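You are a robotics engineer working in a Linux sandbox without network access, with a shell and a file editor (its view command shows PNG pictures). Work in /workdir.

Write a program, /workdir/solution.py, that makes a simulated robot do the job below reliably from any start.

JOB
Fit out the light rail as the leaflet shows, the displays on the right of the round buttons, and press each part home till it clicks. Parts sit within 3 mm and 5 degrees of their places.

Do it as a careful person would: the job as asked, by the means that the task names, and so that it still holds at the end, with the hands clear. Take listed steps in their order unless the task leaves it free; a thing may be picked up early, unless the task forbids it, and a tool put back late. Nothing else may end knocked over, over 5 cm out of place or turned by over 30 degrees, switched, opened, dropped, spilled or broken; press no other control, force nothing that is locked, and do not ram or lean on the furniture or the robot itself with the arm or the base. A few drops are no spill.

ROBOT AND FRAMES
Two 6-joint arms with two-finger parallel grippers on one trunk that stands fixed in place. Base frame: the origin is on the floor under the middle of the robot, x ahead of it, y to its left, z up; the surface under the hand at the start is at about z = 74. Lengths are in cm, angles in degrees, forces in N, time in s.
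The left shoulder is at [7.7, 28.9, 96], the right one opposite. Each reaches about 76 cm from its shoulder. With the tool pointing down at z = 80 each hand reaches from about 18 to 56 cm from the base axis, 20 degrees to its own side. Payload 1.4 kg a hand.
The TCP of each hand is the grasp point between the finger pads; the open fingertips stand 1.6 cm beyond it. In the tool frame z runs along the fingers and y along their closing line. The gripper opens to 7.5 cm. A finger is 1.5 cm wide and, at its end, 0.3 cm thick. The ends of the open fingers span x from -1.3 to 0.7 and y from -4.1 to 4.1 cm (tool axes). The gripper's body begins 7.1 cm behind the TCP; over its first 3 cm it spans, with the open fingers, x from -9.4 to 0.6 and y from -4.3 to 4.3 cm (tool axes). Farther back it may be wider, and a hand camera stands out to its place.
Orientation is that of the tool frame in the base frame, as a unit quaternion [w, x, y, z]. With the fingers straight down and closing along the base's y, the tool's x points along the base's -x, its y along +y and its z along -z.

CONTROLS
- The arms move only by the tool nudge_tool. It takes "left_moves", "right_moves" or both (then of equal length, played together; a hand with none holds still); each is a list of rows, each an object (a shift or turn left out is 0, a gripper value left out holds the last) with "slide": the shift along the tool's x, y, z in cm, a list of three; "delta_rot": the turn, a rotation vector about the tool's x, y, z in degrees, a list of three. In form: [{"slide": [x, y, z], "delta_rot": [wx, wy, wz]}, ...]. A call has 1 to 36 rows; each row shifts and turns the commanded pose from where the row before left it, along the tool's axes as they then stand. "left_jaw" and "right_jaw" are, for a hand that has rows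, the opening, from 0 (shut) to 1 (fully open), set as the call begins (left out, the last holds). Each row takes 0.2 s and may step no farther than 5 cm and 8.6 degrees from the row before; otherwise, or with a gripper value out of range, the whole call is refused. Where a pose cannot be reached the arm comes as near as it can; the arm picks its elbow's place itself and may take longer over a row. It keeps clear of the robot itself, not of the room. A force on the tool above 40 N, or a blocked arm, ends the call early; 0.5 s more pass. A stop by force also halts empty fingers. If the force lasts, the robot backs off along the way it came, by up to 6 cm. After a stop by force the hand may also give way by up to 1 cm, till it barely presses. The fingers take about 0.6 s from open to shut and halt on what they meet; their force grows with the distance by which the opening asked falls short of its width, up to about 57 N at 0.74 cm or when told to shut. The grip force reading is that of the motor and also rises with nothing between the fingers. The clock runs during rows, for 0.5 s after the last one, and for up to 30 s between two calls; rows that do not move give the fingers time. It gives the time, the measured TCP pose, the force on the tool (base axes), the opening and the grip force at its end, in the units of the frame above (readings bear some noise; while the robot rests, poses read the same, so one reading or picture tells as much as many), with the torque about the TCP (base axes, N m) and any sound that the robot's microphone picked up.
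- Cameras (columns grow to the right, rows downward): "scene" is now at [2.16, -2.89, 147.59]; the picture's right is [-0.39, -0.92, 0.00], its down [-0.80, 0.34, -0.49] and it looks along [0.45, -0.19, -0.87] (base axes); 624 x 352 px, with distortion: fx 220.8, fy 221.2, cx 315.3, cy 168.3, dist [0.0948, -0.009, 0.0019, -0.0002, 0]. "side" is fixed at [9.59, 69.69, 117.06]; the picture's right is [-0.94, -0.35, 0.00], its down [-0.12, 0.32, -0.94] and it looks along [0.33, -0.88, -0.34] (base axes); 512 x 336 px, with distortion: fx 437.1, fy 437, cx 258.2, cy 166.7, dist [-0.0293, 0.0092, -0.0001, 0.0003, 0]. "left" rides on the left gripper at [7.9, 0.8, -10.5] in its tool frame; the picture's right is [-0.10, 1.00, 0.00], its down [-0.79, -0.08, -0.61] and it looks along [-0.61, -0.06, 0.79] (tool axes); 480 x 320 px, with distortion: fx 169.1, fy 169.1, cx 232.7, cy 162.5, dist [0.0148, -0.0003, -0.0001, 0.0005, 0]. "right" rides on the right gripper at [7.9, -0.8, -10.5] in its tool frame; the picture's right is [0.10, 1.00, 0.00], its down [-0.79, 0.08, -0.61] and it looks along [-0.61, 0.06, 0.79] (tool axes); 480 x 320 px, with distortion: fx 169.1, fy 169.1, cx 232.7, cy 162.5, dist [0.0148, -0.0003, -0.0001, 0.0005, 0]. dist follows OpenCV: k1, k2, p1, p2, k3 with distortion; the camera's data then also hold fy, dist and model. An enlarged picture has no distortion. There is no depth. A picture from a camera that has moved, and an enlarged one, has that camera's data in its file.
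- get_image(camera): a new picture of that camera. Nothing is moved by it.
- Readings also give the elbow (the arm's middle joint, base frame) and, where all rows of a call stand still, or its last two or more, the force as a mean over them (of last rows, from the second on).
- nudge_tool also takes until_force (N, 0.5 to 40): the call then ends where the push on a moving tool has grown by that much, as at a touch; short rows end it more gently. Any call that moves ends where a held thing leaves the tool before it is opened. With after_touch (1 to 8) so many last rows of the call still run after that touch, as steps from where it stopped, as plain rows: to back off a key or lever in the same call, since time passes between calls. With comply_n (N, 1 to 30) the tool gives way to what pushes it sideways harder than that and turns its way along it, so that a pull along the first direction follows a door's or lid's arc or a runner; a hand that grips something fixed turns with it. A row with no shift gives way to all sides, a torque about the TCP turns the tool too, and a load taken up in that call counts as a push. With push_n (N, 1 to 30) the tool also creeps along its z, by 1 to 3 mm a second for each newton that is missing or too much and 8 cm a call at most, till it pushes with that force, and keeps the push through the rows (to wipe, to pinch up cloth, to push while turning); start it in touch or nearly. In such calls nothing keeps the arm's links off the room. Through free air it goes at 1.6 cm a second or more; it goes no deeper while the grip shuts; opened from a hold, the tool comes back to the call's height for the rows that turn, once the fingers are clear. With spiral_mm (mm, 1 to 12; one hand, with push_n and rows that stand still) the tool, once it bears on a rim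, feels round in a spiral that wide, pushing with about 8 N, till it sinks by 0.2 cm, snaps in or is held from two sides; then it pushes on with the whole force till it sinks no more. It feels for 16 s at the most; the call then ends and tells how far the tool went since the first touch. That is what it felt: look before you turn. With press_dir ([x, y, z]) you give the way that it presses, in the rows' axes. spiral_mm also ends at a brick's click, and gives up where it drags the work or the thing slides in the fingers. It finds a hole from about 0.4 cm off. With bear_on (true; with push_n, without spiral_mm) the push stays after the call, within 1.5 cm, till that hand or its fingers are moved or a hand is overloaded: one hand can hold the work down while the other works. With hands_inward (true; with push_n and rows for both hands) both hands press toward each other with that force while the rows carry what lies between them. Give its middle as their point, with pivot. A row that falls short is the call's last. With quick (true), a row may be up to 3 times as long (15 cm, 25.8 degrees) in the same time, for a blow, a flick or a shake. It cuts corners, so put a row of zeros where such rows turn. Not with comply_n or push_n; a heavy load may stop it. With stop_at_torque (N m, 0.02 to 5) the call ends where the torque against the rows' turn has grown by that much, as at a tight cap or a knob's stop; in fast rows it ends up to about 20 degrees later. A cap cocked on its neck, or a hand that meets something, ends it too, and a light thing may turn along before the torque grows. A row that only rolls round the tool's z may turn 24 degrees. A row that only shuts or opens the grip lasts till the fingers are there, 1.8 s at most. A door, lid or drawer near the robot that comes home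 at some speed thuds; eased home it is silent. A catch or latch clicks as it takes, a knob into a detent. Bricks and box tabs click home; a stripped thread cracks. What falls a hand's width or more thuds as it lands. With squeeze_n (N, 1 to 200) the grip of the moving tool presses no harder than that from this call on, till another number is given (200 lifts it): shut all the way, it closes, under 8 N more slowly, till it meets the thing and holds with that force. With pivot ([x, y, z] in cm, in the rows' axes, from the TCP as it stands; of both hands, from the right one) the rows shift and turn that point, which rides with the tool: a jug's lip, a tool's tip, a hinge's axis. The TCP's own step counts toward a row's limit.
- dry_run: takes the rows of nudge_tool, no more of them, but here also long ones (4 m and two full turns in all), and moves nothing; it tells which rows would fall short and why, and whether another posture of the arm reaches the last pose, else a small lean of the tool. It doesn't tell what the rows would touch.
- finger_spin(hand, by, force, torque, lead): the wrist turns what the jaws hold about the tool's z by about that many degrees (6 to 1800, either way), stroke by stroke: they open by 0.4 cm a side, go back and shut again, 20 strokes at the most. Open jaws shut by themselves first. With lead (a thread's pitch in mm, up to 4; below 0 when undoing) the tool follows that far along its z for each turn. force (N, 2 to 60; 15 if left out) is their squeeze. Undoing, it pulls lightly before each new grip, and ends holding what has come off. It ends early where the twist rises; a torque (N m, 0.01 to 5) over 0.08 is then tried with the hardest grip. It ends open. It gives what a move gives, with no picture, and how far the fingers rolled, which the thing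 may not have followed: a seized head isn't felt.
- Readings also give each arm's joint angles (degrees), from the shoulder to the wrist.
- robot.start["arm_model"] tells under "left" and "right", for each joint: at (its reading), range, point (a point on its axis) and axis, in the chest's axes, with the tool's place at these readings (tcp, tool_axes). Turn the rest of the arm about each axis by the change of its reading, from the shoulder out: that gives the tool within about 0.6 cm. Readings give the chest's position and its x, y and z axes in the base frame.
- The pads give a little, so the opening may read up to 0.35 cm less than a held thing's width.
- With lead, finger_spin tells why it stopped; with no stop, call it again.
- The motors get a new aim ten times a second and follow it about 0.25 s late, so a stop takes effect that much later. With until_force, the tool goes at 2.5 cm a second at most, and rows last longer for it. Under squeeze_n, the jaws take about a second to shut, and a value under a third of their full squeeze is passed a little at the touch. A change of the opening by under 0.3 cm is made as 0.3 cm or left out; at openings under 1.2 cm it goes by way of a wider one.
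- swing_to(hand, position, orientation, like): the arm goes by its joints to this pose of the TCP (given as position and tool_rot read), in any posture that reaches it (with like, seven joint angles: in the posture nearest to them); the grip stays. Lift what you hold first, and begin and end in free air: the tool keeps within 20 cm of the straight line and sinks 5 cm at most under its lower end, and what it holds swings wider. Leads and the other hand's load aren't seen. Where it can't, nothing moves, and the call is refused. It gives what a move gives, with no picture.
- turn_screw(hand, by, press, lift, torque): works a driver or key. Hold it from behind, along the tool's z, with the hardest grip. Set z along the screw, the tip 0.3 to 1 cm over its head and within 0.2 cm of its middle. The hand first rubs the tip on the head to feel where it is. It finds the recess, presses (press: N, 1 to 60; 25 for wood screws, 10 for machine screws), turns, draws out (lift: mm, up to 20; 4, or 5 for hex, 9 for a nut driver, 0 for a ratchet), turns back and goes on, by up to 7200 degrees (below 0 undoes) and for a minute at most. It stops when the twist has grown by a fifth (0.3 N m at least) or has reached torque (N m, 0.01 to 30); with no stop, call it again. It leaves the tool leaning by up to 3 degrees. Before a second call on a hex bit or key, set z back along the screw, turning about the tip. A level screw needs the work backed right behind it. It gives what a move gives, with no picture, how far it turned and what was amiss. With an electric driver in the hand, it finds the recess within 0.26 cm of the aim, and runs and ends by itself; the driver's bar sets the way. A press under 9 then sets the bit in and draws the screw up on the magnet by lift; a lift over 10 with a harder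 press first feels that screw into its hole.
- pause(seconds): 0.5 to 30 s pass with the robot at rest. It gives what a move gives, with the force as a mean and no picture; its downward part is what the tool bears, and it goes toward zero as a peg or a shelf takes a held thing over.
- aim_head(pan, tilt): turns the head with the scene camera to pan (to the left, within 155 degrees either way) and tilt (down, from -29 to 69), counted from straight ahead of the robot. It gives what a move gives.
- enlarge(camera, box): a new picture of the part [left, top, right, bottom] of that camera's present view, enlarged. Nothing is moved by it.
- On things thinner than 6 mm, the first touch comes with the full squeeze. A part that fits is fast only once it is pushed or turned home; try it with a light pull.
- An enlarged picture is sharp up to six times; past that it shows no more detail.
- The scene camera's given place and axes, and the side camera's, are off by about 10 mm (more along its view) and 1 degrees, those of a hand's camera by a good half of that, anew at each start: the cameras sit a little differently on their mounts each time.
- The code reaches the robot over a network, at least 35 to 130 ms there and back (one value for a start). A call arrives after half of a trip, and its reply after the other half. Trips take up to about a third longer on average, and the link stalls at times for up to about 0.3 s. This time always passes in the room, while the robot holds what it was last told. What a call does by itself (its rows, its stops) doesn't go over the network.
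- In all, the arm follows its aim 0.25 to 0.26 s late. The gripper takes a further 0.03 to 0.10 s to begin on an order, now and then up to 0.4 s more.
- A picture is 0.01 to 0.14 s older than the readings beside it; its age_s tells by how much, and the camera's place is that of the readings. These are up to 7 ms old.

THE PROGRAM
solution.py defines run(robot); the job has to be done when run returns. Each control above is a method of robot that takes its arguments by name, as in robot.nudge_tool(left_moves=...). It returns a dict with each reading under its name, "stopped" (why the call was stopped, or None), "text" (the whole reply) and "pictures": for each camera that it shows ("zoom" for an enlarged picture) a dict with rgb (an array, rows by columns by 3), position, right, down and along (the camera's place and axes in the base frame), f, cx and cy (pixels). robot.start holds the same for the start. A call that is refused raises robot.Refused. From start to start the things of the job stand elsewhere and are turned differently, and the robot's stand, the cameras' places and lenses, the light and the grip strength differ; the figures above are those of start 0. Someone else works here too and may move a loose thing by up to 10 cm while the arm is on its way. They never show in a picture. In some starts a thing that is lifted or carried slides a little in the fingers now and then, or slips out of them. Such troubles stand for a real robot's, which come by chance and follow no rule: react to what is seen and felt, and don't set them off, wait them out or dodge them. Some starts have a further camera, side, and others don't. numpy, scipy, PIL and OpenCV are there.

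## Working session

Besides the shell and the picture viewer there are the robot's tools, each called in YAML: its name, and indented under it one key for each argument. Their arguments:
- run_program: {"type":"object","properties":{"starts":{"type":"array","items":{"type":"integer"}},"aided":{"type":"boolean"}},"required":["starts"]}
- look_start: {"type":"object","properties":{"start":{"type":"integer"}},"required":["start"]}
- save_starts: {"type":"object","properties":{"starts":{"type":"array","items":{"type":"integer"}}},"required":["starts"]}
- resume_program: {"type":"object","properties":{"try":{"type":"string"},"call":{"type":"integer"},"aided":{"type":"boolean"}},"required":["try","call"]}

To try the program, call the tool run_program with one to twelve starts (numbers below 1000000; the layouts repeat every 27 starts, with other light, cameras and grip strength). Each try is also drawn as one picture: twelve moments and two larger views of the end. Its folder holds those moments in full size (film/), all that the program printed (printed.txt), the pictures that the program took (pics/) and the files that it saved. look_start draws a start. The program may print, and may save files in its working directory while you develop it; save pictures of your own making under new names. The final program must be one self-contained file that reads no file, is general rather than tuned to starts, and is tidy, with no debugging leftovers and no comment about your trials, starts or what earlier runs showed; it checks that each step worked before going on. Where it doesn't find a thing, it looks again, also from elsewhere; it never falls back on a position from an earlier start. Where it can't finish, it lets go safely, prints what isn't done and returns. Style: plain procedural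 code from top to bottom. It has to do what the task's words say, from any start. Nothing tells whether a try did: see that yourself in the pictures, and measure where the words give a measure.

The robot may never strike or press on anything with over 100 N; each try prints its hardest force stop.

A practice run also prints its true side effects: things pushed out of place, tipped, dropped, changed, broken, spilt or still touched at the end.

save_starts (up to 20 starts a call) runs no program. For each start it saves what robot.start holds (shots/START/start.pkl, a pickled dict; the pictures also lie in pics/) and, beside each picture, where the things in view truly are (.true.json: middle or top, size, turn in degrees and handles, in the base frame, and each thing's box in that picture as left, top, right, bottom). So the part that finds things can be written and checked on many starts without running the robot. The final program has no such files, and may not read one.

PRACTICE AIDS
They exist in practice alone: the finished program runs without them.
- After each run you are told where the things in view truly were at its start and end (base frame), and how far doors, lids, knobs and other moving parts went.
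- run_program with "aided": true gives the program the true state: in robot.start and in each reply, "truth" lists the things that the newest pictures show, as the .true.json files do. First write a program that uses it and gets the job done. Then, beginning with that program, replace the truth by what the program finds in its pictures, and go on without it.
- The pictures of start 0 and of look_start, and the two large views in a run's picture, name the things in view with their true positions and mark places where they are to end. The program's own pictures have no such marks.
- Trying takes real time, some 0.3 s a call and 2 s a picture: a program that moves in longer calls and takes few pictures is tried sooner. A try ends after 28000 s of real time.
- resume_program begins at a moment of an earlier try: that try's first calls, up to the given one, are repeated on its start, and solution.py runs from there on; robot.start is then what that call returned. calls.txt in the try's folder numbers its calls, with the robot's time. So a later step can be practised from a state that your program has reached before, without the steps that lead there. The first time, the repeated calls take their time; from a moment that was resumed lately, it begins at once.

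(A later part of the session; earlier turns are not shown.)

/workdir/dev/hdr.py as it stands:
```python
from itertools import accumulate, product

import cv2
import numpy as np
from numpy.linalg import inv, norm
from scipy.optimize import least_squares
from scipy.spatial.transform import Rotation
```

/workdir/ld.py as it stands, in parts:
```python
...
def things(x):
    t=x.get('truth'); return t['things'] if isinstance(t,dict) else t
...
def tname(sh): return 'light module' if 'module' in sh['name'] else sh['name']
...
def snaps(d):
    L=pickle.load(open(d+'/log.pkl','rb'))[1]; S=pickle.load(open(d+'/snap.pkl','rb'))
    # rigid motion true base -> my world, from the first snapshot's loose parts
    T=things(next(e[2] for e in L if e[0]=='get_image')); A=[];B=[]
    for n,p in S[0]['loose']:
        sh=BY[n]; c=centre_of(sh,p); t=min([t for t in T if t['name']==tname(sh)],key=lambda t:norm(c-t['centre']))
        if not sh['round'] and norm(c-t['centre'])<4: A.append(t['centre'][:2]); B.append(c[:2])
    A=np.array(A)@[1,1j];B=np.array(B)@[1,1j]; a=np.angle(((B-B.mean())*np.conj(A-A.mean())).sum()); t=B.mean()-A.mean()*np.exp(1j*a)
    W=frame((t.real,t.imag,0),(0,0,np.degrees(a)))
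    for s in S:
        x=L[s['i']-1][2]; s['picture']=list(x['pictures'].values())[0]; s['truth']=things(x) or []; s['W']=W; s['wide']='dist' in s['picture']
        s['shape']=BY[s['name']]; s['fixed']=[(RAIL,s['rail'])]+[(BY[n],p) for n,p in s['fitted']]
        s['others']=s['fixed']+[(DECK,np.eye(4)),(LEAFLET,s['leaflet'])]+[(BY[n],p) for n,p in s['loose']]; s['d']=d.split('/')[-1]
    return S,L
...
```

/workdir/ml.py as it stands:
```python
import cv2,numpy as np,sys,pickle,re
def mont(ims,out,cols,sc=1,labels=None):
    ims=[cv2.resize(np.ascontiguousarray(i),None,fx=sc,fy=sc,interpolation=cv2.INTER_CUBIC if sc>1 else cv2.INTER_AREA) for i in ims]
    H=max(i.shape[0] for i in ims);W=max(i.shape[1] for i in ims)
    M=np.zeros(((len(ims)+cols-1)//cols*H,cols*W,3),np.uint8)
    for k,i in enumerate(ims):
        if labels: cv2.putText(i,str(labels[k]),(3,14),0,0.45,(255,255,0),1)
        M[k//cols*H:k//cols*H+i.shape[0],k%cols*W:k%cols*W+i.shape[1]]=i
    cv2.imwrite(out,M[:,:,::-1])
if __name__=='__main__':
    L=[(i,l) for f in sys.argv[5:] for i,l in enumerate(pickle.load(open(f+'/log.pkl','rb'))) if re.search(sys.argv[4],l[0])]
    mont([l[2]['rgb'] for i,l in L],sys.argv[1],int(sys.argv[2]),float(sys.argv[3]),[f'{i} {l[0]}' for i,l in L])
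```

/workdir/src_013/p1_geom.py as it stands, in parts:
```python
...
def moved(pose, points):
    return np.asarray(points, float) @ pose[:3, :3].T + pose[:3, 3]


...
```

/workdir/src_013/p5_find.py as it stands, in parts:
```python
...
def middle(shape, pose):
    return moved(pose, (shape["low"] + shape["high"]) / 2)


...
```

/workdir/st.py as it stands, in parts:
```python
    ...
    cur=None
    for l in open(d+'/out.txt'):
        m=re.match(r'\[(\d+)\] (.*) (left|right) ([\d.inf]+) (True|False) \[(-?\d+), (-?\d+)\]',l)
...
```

```bash
cd /workdir && export OMP_NUM_THREADS=1; cat > oi.py <<'E'
# oi.py run idx : an insertion, estimate against truth
from ld import *
import re
for a in sys.argv[1:]:
    if '_' in a: d='runs/'+a; S,L=snaps(d); O=open(d+'/out.txt').read().splitlines(); E=things(next(e[2] for e in L[::-1] if e[0]=='get_image' and e[1]['camera']=='scene')); continue
    i0=int(a); s=next(s for s in S if s['i']>i0 and s['target'] is not None); home=min(E,key=lambda t:norm(moved(s['W'],t['centre'])-middle(s['shape'],s['target'])))['centre']; print('==',d[5:],a,s['name']); prev=None; n=0
    for l in O:
        m=re.match(r'\[(\d+)\]\s+(\w+) (.*)',l)
        if not m or int(m[1])<=i0: continue
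        i=int(m[1])
        if m[2] in('seen','DONE','LOST'): break
        T=[t for t in things(L[i-1][2]) or [] if t['name']==tname(s['shape'])]; t=min(T,key=lambda t:norm(np.subtract(t['centre'],home))) if T else None
        e=t and (np.subtract(t['centre'],home)@s['target'][:3,:3]).round(1); line=re.sub(' +',' ',l)[:85]+(f" | true {e} {t['yaw']} {t['tilt']}" if t else '')
        if m[2] in('held','slid'):
            if n in(0,i): n=i; print(re.sub(' +',' ',l))
            hl=l.split(']')[-1] if m[2]=='held' else hl
        if m[2]=='off': prev=line+' held'+hl
        if m[2]=='pushed': print(prev)
        if m[2] in('pushed','spiral','pressed'): print(line)
E
python oi.py 013_start22 242 335 013_start23 56 013_start24 101 013_start26 631 807 013_start25 592
```

```text
== 013_start22 242 blank cover
[251] held [-0.04 -0.01 0.03 0. -0.17 -0. ] 0.81 25
[260] off [ 0.01 0. 1.26 -0.43 0.19 0.36] | true [-0.   0.1  2. ] -90.0 178 held 0.75 23
[261] pushed [ 0.16 0.06 -0. -0.38 0.18 0.28] [-3.2, 0.5, 14.9] 414.7 | true [-0.   0.2  0.9] -90.0 179
[262] spiral [-0.26 -0.04 0.08 2.34 -1.49 1.01] [-0.4, -3.7, 8.0] 431.5 / [-0.15, 0.1 | true [-0.1  0.1  0.9] -89.0 178
[275] off [-0.05 0.03 1.3 -0.27 0.2 0.06] | true [-0.1  0.1  2. ] -90.0 179 held 0.80 28
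[276] pushed [-0.01 0.07 0.04 -0.26 0.16 0.09] [-1.8, 0.7, 14.5] 441.4 | true [-0.1  0.2  0.8] -90.0 179
[277] spiral [-0.28 0.15 0.2 3.96 -3.53 0.66] [2.0, -4.6, 8.3] 458.2 / [0.12, -0.03,  | true [-0.   0.3  1. ] -90.0 175
== 013_start22 335 blank cover
[344] held [-0.1 0. -0.11 0.18 -0.34 -0.29] 0.86 41
[354] off [ 0.05 0. 1.34 -0. -0.05 -0.45] | true [0.1 0.  2.1] 89.0 179 held 0.74 34
[355] pushed [ 0.04 -0.08 -0.14 -0.16 0.28 -0.41] [-2.6, -2.1, 14.7] 573.0 | true [0.1 0.  0.8] 89.0 180
[356] spiral [-0.57 -0.17 0.11 1.5 -2.8 0.7 ] [-1.0, -3.8, 7.4] 589.8 / [-0.07, 0.55, | true [-0.5 -0.1  0.9] 90.0 176
[369] off [ 0.03 0.03 1.19 0.21 0.02 -0.05] | true [0.1 0.  2. ] 90.0 180 held 0.85 40
[370] pushed [ 0.04 0.04 -0.09 0.16 0.23 0.11] [-0.8, -1.1, 14.7] 599.8 | true [-0.   0.1  0.8] 90.0 180
[371] spiral [ 0.3 -0.18 0.13 3.95 3.47 -0.34] [3.9, 2.5, 10.9] 616.6 / [-0.08, -0.07 | true [0.1 0.  1. ] 90.0 174
[383] pressed 20 [0.02 0.17 0.8 ] [-2.1, -2.2, 19.7] | true [0.  0.  0.8] 90.0 180
[384] pressed 30 [-0.35 0.2 0.35] [-1.9, -5.5, 29.3] | true [0.  0.  0.8] 90.0 180
[385] pressed 30 [-0.4 0.21 0.28] [-3.3, -6.7, 29.8] | true [0.  0.  0.8] 90.0 180
== 013_start23 56 blank cover
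[68] held [-0.19 0. -0.42 0.07 -0.58 -0.1 ] 0.69 35
[68] slid 0.15 [-0.21 0. -0.4 0.05 -0.47 -0.08] 0.69 35
[77] off [ 0.04 -0.06 1.37 -0.27 -0.08 0.33] | true [ 0.1 -0.   1.2] -90.0 1 held 0.90 41
[78] pushed [-0.08 -0.02 0.29 0.02 0.37 0.39] [-2.3, 0.3, 15.0] 104.2 | true [ 0.1 -0.   0.4] -90.0 1
[79] spiral [ 0.19 0.3 0.51 -2.55 0.42 1.98] [-0.3, -2.1, 7.1] 121.0 / [-0.11, -0.03, | true [0.1 0.1 0.5] -88.0 4
== 013_start24 101 blank cover
[110] held [ 0.18 0.01 -0.26 0.02 -0.03 -0.08] 0.98 52
[125] off [-0.06 -0.09 1.19 -0.15 -0.1 -0.01] | true [ 0.1 -0.1  1. ] -90.0 3 held 0.92 48
[126] pushed [-0.3 0.04 0.17 0.2 0.22 -0.02] [-2.0, 0.2, 13.3] 189.5 | true [0.  0.  0.2] -90.0 3
[127] spiral [-0.17 0.36 0.41 -2.45 -0.8 1.23] [3.4, 0.5, 7.3] 206.3 / [-0.1, -0.05,  | true [0.  0.  0.3] -89.0 5
[140] off [-0.01 0.08 1.27 0.34 0.19 -0.03] | true [0.2 0.1 1. ] -90.0 3 held 0.93 48
[141] pushed [-0.24 0.11 0.2 0.31 0.58 0.11] [1.4, 2.2, 14.3] 216.2 | true [0.  0.  0.2] -90.0 2
[142] spiral [-0.33 0.06 0.3 0.16 -0.73 1.23] [2.6, 4.5, 11.0] 233.0 / [0.03, -0.07,  | true [0.  0.  0.2] -89.0 4
[154] pressed 20 [-0.06 0.08 -0.02] [-2.2, -4.3, 20.3] | true [0. 0. 0.] -91.0 0
== 013_start26 631 blue module
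[641] held [-0.19 -0.01 -0.02 0.02 -0.11 -0.09] 0.99 138
[656] off [ 0.12 -0.12 1.53 -0.34 -0.37 0.2 ] | true [ 0.2 -0.2  1.2] -90.0 2 held 0.95 131
[657] pushed [ 0.15 -0.11 1.51 -0.27 -0.36 0.14] [-0.6, -1.3, 14.0] 1120.4 | true [ 0.2 -0.2  1.2] -90.0 2
[658] spiral [-0.15 -0.56 1.14 3.26 5.08 0. ] [-1.5, -1.7, 21.9] 1137.6 / [-0.46, 0.0 | true [-0.  -0.5  0.9] -90.0 5
[677] off [ 0.08 -0.08 1.54 0.04 -0.31 -0.02] | true [ 0.2 -0.1  1.2] -90.0 2 held 0.96 130
[678] pushed [ 0.11 -0.08 1.57 0.14 -0.36 0.08] [1.9, -1.3, 16.9] 1150.2 | true [ 0.2 -0.1  1.2] -90.0 2
[679] spiral [-0. -0.03 0.65 2.23 5.38 -0.18] [-1.7, 0.2, 3.4] 1154.2 / [0.01, -0.06, | true [ 0.1 -0.   0.2] -90.0 4
== 013_start26 807 red module
[816] held [ 0.06 -0.01 -0.1 -0.16 -0.45 0.14] 0.87 95
[831] off [ 0.13 -0.09 1.37 -0.19 -0.5 -0.01] | true [ 0.2 -0.1  1.4] -90.0 1 held 0.77 89
[832] pushed [ 0.38 -0.03 1.17 0.07 -1.15 -0.06] [1.1, 1.2, 14.8] 1404.5 | true [ 0.2 -0.2  1.3] -90.0 2
[833] spiral [ 0.32 -0.07 0.68 1.8 -1.75 0.18] [-2.4, -2.0, 0.4] 1415.6 / [0.04, -0.0 | true [ 0.3 -0.1  0.8] -91.0 13
[849] off [ 0.02 -0.08 0.9 -0.04 -0.14 -0.06] | true [ 0.2 -0.1  0.9] -90.0 1 held 0.68 81
[850] pushed [-0.03 -0.13 -0.05 -0.22 -0.08 -0.15] [-4.5, -3.0, 14.4] 1427.3 | true [0.  0.  0.3] -90.0 1
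[851] spiral [ 0.05 -0.2 0.12 1.68 2.51 -0.2 ] [3.0, 0.3, 9.3] 1444.0 / [-0.07, -0.11 | true [ 0.1 -0.   0.4] -90.0 4
[864] pressed 20 [ 0.1 0.12 -0.19] [0.0, -4.0, 18.6] | true [0. 0. 0.] -90.0 0
== 013_start25 592 zone controller
[601] held [ 0.08 -0.01 -0.06 0.05 0.9 -0.17] 0.60 71
[601] slid 0.15 [ 0.06 -0.01 -0.04 0.03 0.73 -0.16] 0.60 71
[616] off [ 0.12 0.13 1.77 0.12 -0.59 -0.23] | true [0.2 0.1 1.7] -90.0 3 held 0.79 97
[617] pushed [ 0.15 0.15 1.98 0.56 -0.73 -0.19] [-0.4, 0.0, 13.8] 1033.4 | true [0.2 0.1 1.7] -90.0 3
[618] spiral [-0.57 -0.43 1.39 1.98 4.3 -0.24] [-0.6, -0.6, 2.6] 1046.5 / [-0.63, 0.5 | true [-0.4 -0.5  0.9] -90.0 2
[631] off [-0.05 0.05 1.27 -0.13 -0.08 -0.02] | true [ 0.1 -0.   1.2] -90.0 3 held 0.84 104
[632] pushed [-0.31 -0.05 0. -0.28 0.78 -0.09] [-4.0, -1.7, 13.4] 1056.7 | true [0.  0.  0.1] -90.0 2
[633] spiral [ 0.23 0. 0.14 -3.81 2.39 0.29] [-0.6, 2.8, 9.2] 1073.4 / [0.11, -0.14,  | true [0.1 0.1 0.2] -89.0 4
[645] pressed 20 [ 0.2 0.12 -0.26] [-3.4, -2.3, 19.7] | true [0. 0. 0.] -90.0 0
```

```bash
cd /workdir && ls && wc -l src/*.py && cat mk.sh && cat dev/wrap.py dev/hdr.py
```

```text
__pycache__
a_.py
c1.py
cand.py
cand2.py
ch.py
dev
dg.py
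fk.py
g1.py
g2.py
h1.py
h2.py
h3.py
h4.py
h5.py
h6.py
h7.py
jj.py
k.py
ld.py
lf.py
mk.sh
ml.py
mo.py
mont.py
o1.txt
o2.txt
og.sh
oi.py
ov.py
pics
pv.py
rp.py
runs
sc.py
shots
sl.py
snap0.py
solution.py
src
src_010
src_012
src_013
st.py
start0
sv.py
t1.py
t2.py
t3.py
t4.py
t5.py
t6.py
t7.py
t8.py
t9.py
tb.py
tr.py
tt.py
u1.py
u2.py
u3.py
u4.py
u5.py
u6.py
u6b.py
u7.py
u8.py
u9.py
ua.py
v
x1.py
x2.py
ze.py
ze2.py
ze3.py
   61 src/p1_geom.py
   51 src/p2_shapes.py
  151 src/p3_pic.py
  134 src/p4_fit.py
  179 src/p5_find.py
   75 src/p6_arm.py
   73 src/p7_hand.py
  138 src/p8_move.py
  136 src/p9_survey.py
   96 src/pa_cal.py
  107 src/pb_plan.py
  337 src/pc_do.py
  165 src/pd_job.py
 1703 total
#!/bin/bash
# usage: mk.sh [extra main]  -> development build
cd /workdir; (cat dev/hdr.py; echo; echo; cat src/p*.py $1 dev/wrap.py) > solution.py; python -m py_compile solution.py


import pickle as _pk, sys as _sys, time as _time, traceback as _tb, zlib as _zl
np.set_printoptions(precision=2, suppress=True, linewidth=200)
_LOG = []
_OUT = []


def trace(*a):
    _OUT.append(f"[{len(_LOG)}] " + " ".join(f"{x:.2f}" if isinstance(x, (float, np.floating)) else str(x) for x in a))


def extra(cell):
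    return " / ".join(l.split(":", 1)[1][:90] for l in cell["reading"]["text"].splitlines() if "first touch" in l or l.startswith("t:"))


def tilts(p):
    return [round(np.degrees(np.arcsin(np.clip((p[k] @ p["grasp"])[2, 0], -1, 1)))) for k in ("source", "target")]


class _Rec:
    def __init__(s, r):
        s._r = r; s.start = r.start; s.Refused = r.Refused

    def __getattr__(s, n):
        def f(**k):
            try:
                x = getattr(s._r, n)(**k)
            except s._r.Refused as e:
                _LOG.append((n, k, str(e))); trace("REFUSED", n, e); raise
            _LOG.append((n, k, x))
            if x.get("stopped"): trace("STOP", x["stopped"][8:130].replace("; the commanded pose is now the measured one", ""))
            if "out of reach" in x["text"]: trace("REACH", x["text"].split("can:")[1].split("\n")[0][:110])
            for key in x:
                if "sound" in key or "heard" in key: trace("SOUND", x[key])
            return x
        return f


_run = run


def run(robot):
    t0 = _time.process_time()
    try:
        _run(_Rec(robot))
    except Exception:
        _OUT.append(_tb.format_exc()); print(_tb.format_exc()[-600:])
    trace("cpu", _time.process_time() - t0)
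    open("out.txt", "w").write("\n".join(_OUT) + "\n")
    _pk.dump((robot.start, _LOG), open("log.pkl", "wb"))
    _pk.dump(_SNAP, open("snap.pkl", "wb"))


_SNAP = []
_look = look


def look(cell, hand, *a, **k):
    v = _look(cell, hand, *a, **k); f = _sys._getframe(1); lo = {}
    g = f
    while g is not None and g.f_code.co_name != "run":
        lo = {**g.f_locals, **lo}; g = g.f_back
    part = lo.get("part") or (lo.get("plan") or {}).get("part")
    if part:
        _SNAP.append(dict(i=len(_LOG), hand=hand, pose=v["pose"], tool=tool_pose(cell, hand), jaw=cell[hand]["jaws"], gains=cell[hand]["gains"],
                      rail=cell["rail"], leaflet=cell["obstacles"][1][1], fitted=[(s["name"], p) for s, p in fixed_things(cell)[1:]],
                      loose=[(q["shape"]["name"], q["pose"]) for q in cell["loose"] if q is not part], by=f.f_code.co_name, by2=f.f_back.f_code.co_name,
                      name=part["shape"]["name"], part=part["pose"], **{n: lo.get("plan", {}).get(n) for n in ("held", "target", "seen", "source", "grasp")}))
    return v
from itertools import accumulate, product

import cv2
import numpy as np
from numpy.linalg import inv, norm
from scipy.optimize import least_squares
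from scipy.spatial.transform import Rotation
```

```bash
cd /workdir && cat src/pc_do.py
```

```text
# ---------------------------------------------------------------- taking a part

def leaning_poses(hand, point, leans, rolls):
    """Tool poses at a point, leant outward from the arm's base and rolled."""
    facing = frame(point, (0, 0, heading(point - arm_base(hand))))
    return np.array([facing @ frame(degrees=(0, -lean, 0)) @ frame(degrees=(0, 0, roll)) @ DOWN
                     for lean, roll in product(leans, rolls)])


def seek(cell, hand, part):
    """The best match of a loose part in the hand's camera, near its known place or else farther off; or None."""
    shape, centre = part["shape"], middle(part["shape"], part["pose"])
    others, tumbled = fixed_things(cell) + loose_things(cell, part), shape["name"] in cell["tumbled"]
    match = locate_part(look(cell, hand, centre, 2.4), shape, centre, 3, others, 0.4, tumbled)
    if match is None or match["share"] < 0.6:
        match = locate_part(look(cell, hand), shape, centre, 12, others, 0.4, tumbled)
        if match is not None:
            centre = middle(shape, match["pose"])
            match = locate_part(look(cell, hand, centre, 2.4), shape, centre, 3, others, 0.4, tumbled)
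    return match


def inspect(cell, hand, part, like=DOWN):
    """Find a loose part from steeply above, with the tool turned much like a given pose, or else from another side."""
    shape, centre = part["shape"], middle(part["shape"], part["pose"])
    tools = leaning_poses(hand, centre, range(-15, 61, 15), range(-100, 101, 20))
    tools = np.concatenate([tools @ frame(back) for back in ((-0.7, 0, -11), (3.5, 0, -9))])
    eyes = (tools @ cell[hand]["mount"])[:, :3, 3] - centre
    eyes /= norm(eyes, axis=1, keepdims=True)
    room = clearance(tools, hand_spheres(OPENING), fixed_things(cell) + loose_things(cell, part))
    spare = reach_margin(cell, hand, tools)
    merit = 5 * eyes[:, 2] + 0.3 * (tools[:, :3, :3] * like[:3, :3]).sum(axis=(1, 2)) + np.minimum(spare, 6) + 5 * np.minimum(room, 2)
    make_way(cell, hand)
    set_jaws(cell, hand, OPENING)
    for _ in range(2):
        best = np.argmax(merit)
        if room[best] < 0.8 or spare[best] < -25:
            break
        travel(cell, hand, tools[best])
        match = seek(cell, hand, part)
        if match is not None:
            trace("  seen", twist(inv(part["pose"]) @ nearest_twin(shape, match["pose"], part["pose"])), match["quality"], match["share"])
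            shift = norm(middle(shape, match["pose"]) - centre)
            part["seen by"] = [] if shift > 3 else [hand] + (part["seen by"] if shift < 0.6 else [])
            part["pose"] = match["pose"]
            return True
        merit -= 5 * ramp(eyes @ eyes[best], 0.85, 0.95)
    return False


def holding(cell, plan):
    return abs(cell[plan["hand"]]["jaws"] + 0.1 - grip_width(plan["part"]["shape"], plan["grasp"])) < 0.4


def push(cell, hand, force, steps=(STILL,) * 8, **options):
    """Press straight down with a force."""
    nudge(cell, hand, steps, push_n=force, press_dir=(-tool_pose(cell, hand)[2, :3]).tolist(), **options)


def lower(cell, hand):
    """Sink gently till the hand, or what it holds, bears on something."""
    for _ in range(8):
        height = cell[hand]["read"][2, 3]
        push(cell, hand, 2)
        trace("  lower", height - cell[hand]["read"][2, 3], cell["reading"][hand + "_wrist_force"])
        if height - cell[hand]["read"][2, 3] < 1.7:
            return


def lift(cell, hand, height):
    move(cell, hand, raised(tool_pose(cell, hand), height), 0.8, 2)


def let_go(cell, hand, part=None):
    """Open the jaws as wide as there is room for, and draw back."""
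    tool, others = tool_pose(cell, hand), fixed_things(cell) + loose_things(cell, part)
    widths = np.minimum(cell[hand]["jaws"] + JAW_GAP + np.arange(0, 2.1, 0.5), OPENING)
    room = np.array([clearance(tool[None], hand_spheres(width), others, -np.inf)[0] for width in widths])
    set_jaws(cell, hand, widths[room > min(room[0], 0.8) - 0.05].max())
    move(cell, hand, hover_pose(tool_pose(cell, hand)))


def track_held(cell, plan, view, doubt):
    """Measure the part's pose in the fingers; only a clearly better fit is taken for a slide."""
    tool = tool_pose(cell, plan["hand"])
    things, pivot = [(plan["part"]["shape"], tool @ plan["held"])], tool @ frame(PAD)
    play = np.array([1, 0.2, 1, 3, 5, 3])
    fit = fit_edges([view], things, pivot, doubt * play, (0.35, 0.2, 0.12, 0.1))
    trace("  held", twist(inv(pivot) @ fit["motion"] @ pivot), fit["share"], fit["count"])
    for gain, spread, slides in ((0.15, 0.2 * play, [(-0.25, -0.2, 0), (0, 0, 0), (0.25, 0.2, 0)]),
                                 (0.33, np.array([1, 0.05, 1, 0.7, 12, 0.7]), product((-0.6, 0, 0.6), (-0.3, 0.5), (-12, 0, 12)))):
        if fit["share"] < 0.92 - gain:
            starts = [pivot @ frame((x, 0, z), (0, pitch, 0)) @ inv(pivot) for x, z, pitch in slides]
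            slid = max((fit_edges([view], things, pivot, spread, (0.1 + gain, 0.2, 0.15, 0.1), start=start) for start in starts),
                       key=lambda other: other["share"] - 0.1 * norm(twist(inv(pivot) @ other["motion"] @ pivot) / spread))
            trace("  slid", gain, twist(inv(pivot) @ slid["motion"] @ pivot), slid["share"], slid["count"])
            if slid["share"] > max(fit["share"] + gain, 0.6):
                fit = slid
    plan["held"] = inv(tool) @ fit["motion"] @ tool @ plan["held"]


def look_at_held(cell, plan):
    return look(cell, plan["hand"], middle(plan["part"]["shape"], tool_pose(cell, plan["hand"]) @ plan["held"]))


def grip(cell, plan, tool):
    """Come down to a tool pose, shut the jaws on the part and lift it. Returns whether the hand holds it."""
    hand = plan["hand"]
    set_jaws(cell, hand, grip_width(plan["part"]["shape"], plan["grasp"]) + JAW_GAP)
    if move(cell, hand, raised(tool, 1.2) @ frame((0, 0, -1)), tolerance=0.4):
        move(cell, hand, tool, 0.7, 0.2)
        trace("  at", twist(inv(tool) @ tool_pose(cell, hand)), cell["reading"][hand + "_wrist_force"])
        set_jaws(cell, hand, 0)
    trace("  shut", cell[hand]["jaws"])
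    plan["held"] = frame((inv(tool_pose(cell, hand)) @ tool)[:3, 3] * [1, 0, 1]) @ inv(plan["grasp"])
    if holding(cell, plan):
        move(cell, hand, raised(tool, 1.5), 0.7)
        move(cell, hand, hover_pose(tool))
    if holding(cell, plan):
        track_held(cell, plan, look_at_held(cell, plan), 0.25)
    return holding(cell, plan)


def take(cell, plan):
    """Check that the part still lies as seen, grip it and lift it. Returns whether the hand holds it."""
    hand, part, grasp, source = plan["hand"], plan["part"], plan["grasp"], plan["source"]
    shape, centre = part["shape"], middle(part["shape"], source)
    if not travel(cell, hand, hover_pose(source @ grasp)):
        return False
    fit = fit_edges([look(cell, hand, centre)], [(shape, source)], frame(centre), np.array([0.17, 0.17, 0.3, 0.3, 0.3, 1.5]),
                    (0.6, 0.35, 0.2, 0.15), fixed_things(cell) + loose_things(cell, part))
    trace("  check", twist(inv(frame(centre)) @ fit["motion"] @ frame(centre)), fit["share"])
    if fit["share"] > 0.55:
        source = fit["motion"] @ source
    elif part["seen by"][:2] != [hand, hand]:
        return False
    return grip(cell, plan, source @ grasp)


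def set_down(cell, plan, target):
    """Stand the held part on the table. Returns whether it stayed in the fingers till then."""
    hand, part = plan["hand"], plan["part"]
    travel(cell, hand, hover_pose(target @ inv(plan["held"])), (part["shape"], plan["held"]))
    if not holding(cell, plan):
        return False
    track_held(cell, plan, look_at_held(cell, plan), 0.1)
    move(cell, hand, raised(target @ inv(plan["held"]), 0.9))
    if not holding(cell, plan):
        return False
    lower(cell, hand)
    trace("  down", twist(inv(target) @ tool_pose(cell, hand) @ plan["held"]), cell["reading"][hand + "_wrist_force"])
    let_go(cell, hand, part)
    part["pose"] = target
    return True


# ---------------------------------------------------------------- shifting a part that can't be gripped

def touching_pose(cell, hand, point, others):
    """The handiest pose of the shut hand that has its lowest tip at a point, or None."""
    tools = np.array([tool @ frame((0.3 + 0.8 * np.clip(8 * tool[2, 0], -1, 1), 0, -1.5))
                      for tool in leaning_poses(hand, point, range(0, 71, 5), range(-90, 91, 15))])
    spare = np.min([reach_margin(cell, hand, poses) for poses in (tools, raised(tools, 2.5), hover_pose(tools))], axis=0)
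    room = clearance(tools, hand_spheres(0), others)
    best = np.argmax(0.15 * np.minimum(spare, 10) + 4 * np.minimum(room, 0.8) - tools[:, 2, 2])
    return tools[best] if spare[best] > 1 and room[best] > 0.15 else None


def drag(cell, part):
    """Draw a part on the table into better reach or into the open, with the shut fingers laid over its far edge."""
    shape, others = part["shape"], fixed_things(cell) + loose_things(cell, part)
    centre, ways = middle(shape, part["pose"]), lathe([(1, 0)])
    hand = nearest_hand(centre)
    ends = centre + 5 * ways
    awkward = np.maximum(norm((ends - arm_base(hand))[:, :2], axis=1) - 45, 0) + np.maximum(30 - ends[:, 0], 0)
    room = np.array([clearance(np.array([frame(length * way) for way in ways]), part_spheres(shape, part["pose"]), others, -np.inf)
                     for length in (1.5, 3, 5)])
    way = ways[np.argmax(np.minimum(room.min(axis=0), 1.5) + 0.05 * room[-1] - 0.55 * awkward)]
    to_edge = np.min((shape["high"] - shape["low"]) / 2 / (np.abs(way @ part["pose"][:3, :3]) + 1e-6))
    top = moved(part["pose"], shape["body"])[:, 2].max()
    tools = (touching_pose(cell, hand, np.r_[(centre - offset * way)[:2], top], others)
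             for offset in np.arange(to_edge + 1.2, -0.6 * to_edge, -0.4))
    tool = next((tool for tool in tools if tool is not None), None)
    trace("  drag", way, None if tool is None else (tool[:3, 3] - centre, solve_joints(hand, tool)))
    if tool is None:
        return
    cell["tumbled"].add(shape["name"])
    make_way(cell, hand)
    set_jaws(cell, hand, 0)
    if travel(cell, hand, hover_pose(tool)) and move(cell, hand, raised(tool, 0.6), tolerance=0.3):
        lower(cell, hand)
        push(cell, hand, 2, straight(inv(tool) @ frame(5.5 * way) @ tool, 0.4))
        part["pose"] = frame(4 * way) @ part["pose"]
    lift(cell, hand, 4)


def pluck(cell, part, lengthwise=False):
    """Grip a part that rests askew or on the rail by its outline alone, and lay it on the mat."""
    others = fixed_things(cell) + loose_things(cell, part)
    points, spots = find_stray(cell, part["shape"], others), free_spots(cell, part)
    if points is None or not spots:
        return
    centre = points.mean(axis=0)
    hand, base = nearest_hand(centre), arm_base(nearest_hand(centre))
    tools = np.array([frame(centre, (0, 0, yaw)) @ frame((0, 0, rise), (roll, pitch, 0)) @ DOWN @ frame(-PAD) for yaw, rise, roll, pitch
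                      in product(range(0, 360, 10), np.arange(-0.4, 1.3, 0.2), (-8, 0, 8), range(-30, 31, 10))])
    widths = np.ptp(points[::10] @ turn((0, 0, 90 * lengthwise)) @ tools[:, :3, 1].T, axis=0)
    room = np.min([clearance(tools, hand_spheres(opening), others) for opening in (2, 4.5, OPENING)], axis=0)
    spare = np.minimum(reach_margin(cell, hand, tools), reach_margin(cell, hand, raised(tools, 5)))
    merit = 20 * np.minimum(room, 0.15) + np.minimum(spare, 4) - 2 * widths - 2 * tools[:, 2, 3] - 4 * tools[:, 2, 2]
    tool = come_over(cell, hand, tools[np.argmax(merit)], OPENING)
    trace("  pluck", centre, [x[np.argmax(merit)] for x in (widths, room, spare)], twist(tools[np.argmax(merit)] @ DOWN))
    if tool is None:
        return
    if move(cell, hand, raised(tool, 2), tolerance=0.4) and move(cell, hand, tool, 0.7, 0.15):
        set_jaws(cell, hand, 0)
    lift(cell, hand, 5)
    trace("  plucked", cell[hand]["jaws"])
    if cell[hand]["loaded"]:
        goals = np.array([spot @ frame((0, 0, 6), (0, 0, heading(spot[:3, 3] - base) - heading(centre - base))) for spot in spots])
        goals = goals @ frame(-centre) @ tool
        travel(cell, hand, goals[np.argmax(reach_margin(cell, hand, goals))], (part["shape"], inv(tool) @ part["pose"]))
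        lower(cell, hand)
        let_go(cell, hand, part)


# ---------------------------------------------------------------- fitting a part

def sight_rail(cell, views, place, seen, doubt, blockers):
    """Where the pictures show a place on the rail that was last seen at a given pose."""
    things = [(shape, seen @ inv(place) @ pose) for shape, pose in fixed_things(cell)]
    fit = fit_edges(views, things, seen, doubt * np.array([1, 1, 1, 2, 2, 2]), (doubt + 0.15, 0.25, 0.15, 0.1), blockers)
    trace("  rail", twist(inv(place) @ fit["motion"] @ seen), fit["share"], fit["count"])
    return fit["motion"] @ seen


def come_over(cell, hand, tool, opening):
    """Hover over a tool pose. Returns it, shifted to suit where the hand's camera sees the rail; or None."""
    make_way(cell, hand)
    set_jaws(cell, hand, opening)
    if not travel(cell, hand, hover_pose(tool)):
        return None
    place = frame(moved(tool, (0, 0, 2)))
    views = [look(cell, hand), look(cell, hand, place[:3, 3])]
    return frame((sight_rail(cell, views, place, place, 0.3, loose_things(cell)) - place)[:3, 3]) @ tool


def sight_seat(cell, plan, doubt):
    """Measure the held part and its seat in the same pictures. Returns how far the part is beside and above home."""
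    hand, shape, place = plan["hand"], plan["part"]["shape"], plan["target"]
    views = [look(cell, hand), look(cell, hand, moved(place, (0, 0, 1)))]
    track_held(cell, plan, views[1], 0.06)
    pose = tool_pose(cell, hand) @ plan["held"]
    blockers = [(shape, pose), (shape, pose @ frame((0, 0, -PLUG)))] + loose_things(cell, plan["part"])
    plan["seen"] = sight_rail(cell, views, place, plan["seen"], doubt, blockers)
    trace("  off", twist(inv(plan["seen"]) @ pose))
    offset = (inv(plan["seen"]) @ pose)[:3, 3]
    return norm(offset[:2]), offset[2]


def line_up(cell, plan):
    """Bring the held part just above its seat by eye. Returns whether it is there."""
    hand, plan["seen"] = plan["hand"], plan["target"]
    hover = hover_pose(raised(plan["target"], 1) @ inv(plan["held"]))
    if not (travel(cell, hand, hover, (plan["part"]["shape"], plan["held"])) and holding(cell, plan)):
        return False
    sight_seat(cell, plan, 0.4)
    for height in (2.3, PLUG + 0.5, PLUG + 0.4, PLUG + 0.4):
        if not (move(cell, hand, raised(plan["seen"], height) @ inv(plan["held"]), 1) and holding(cell, plan)):
            return False
        beside, above = sight_seat(cell, plan, 0.08)
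        if above < PLUG + 0.7 and beside < 0.1:
            break
    return beside < 0.45


def sits_in(cell, plan):
    return holding(cell, plan) and max(sight_seat(cell, plan, 0.3)) < 0.45


def insert(cell, plan):
    """Push the held part into its seat. Returns whether it went in; cell["clicked"] tells if it is home."""
    hand = plan["hand"]
    for _ in range(2):
        if not line_up(cell, plan):
            return False
        cell["clicked"], upright = False, tool_pose(cell, hand)[2, 2] < -0.9
        push(cell, hand, 14)
        trace("  pushed", twist(inv(plan["seen"]) @ tool_pose(cell, hand) @ plan["held"]), cell["reading"][hand + "_wrist_force"], extra(cell))
        if not cell["clicked"] and (upright or not sits_in(cell, plan)):
            push(cell, hand, 26, spiral_mm=6)
            trace("  spiral", twist(inv(plan["seen"]) @ tool_pose(cell, hand) @ plan["held"]), cell["reading"][hand + "_wrist_force"], extra(cell))
        push(cell, hand, 3, [STILL] * 4)
        if cell["clicked"] or sits_in(cell, plan):
            return True
        lift(cell, hand, 2)
    return False


def press_home(cell, seat):
    """Press on the part in a seat with the shut fingertips, clear of its button, till it clicks."""
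    point = moved(seat["pose"], (1.0 if len(seat["shape"]["marks"]) == 2 else 0, 0, seat["shape"]["high"][2]))
    hand = nearest_hand(point)
    tool = touching_pose(cell, hand, point, fixed_things(cell, seat) + cell["obstacles"])
    tool = None if tool is None else come_over(cell, hand, tool, 0)
    if tool is None:
        return
    cell["clicked"] = False
    if move(cell, hand, raised(tool, 1.2), tolerance=0.25):
        for force in (20, 30, 30):
            if not cell["clicked"]:
                push(cell, hand, force)
                trace("  pressed", force, (tool_pose(cell, hand) - tool)[:3, 3], cell["reading"][hand + "_wrist_force"])
    lift(cell, hand, 3.5)
    seat["clicked"] |= cell["clicked"]


def fit_part(cell, plan, seat):
    """Put the held part into its seat. Returns whether it clicked; if not, the hand holds it again where it can."""
    hand, part = plan["hand"], plan["part"]
    if not insert(cell, plan):
        return False
    tool = tool_pose(cell, hand)
    let_go(cell, hand, part)
    cell["loose"] = [other for other in cell["loose"] if other is not part]
    seat.update(filled=True, clicked=cell["clicked"])
    if not seat["clicked"]:
        press_home(cell, seat)
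    if not seat["clicked"]:
        make_way(cell, hand)
        if travel(cell, hand, hover_pose(tool)):
            grip(cell, plan, tool)
        cell["loose"].append(part)
    seat["filled"] = seat["clicked"]
    return seat["filled"]
```

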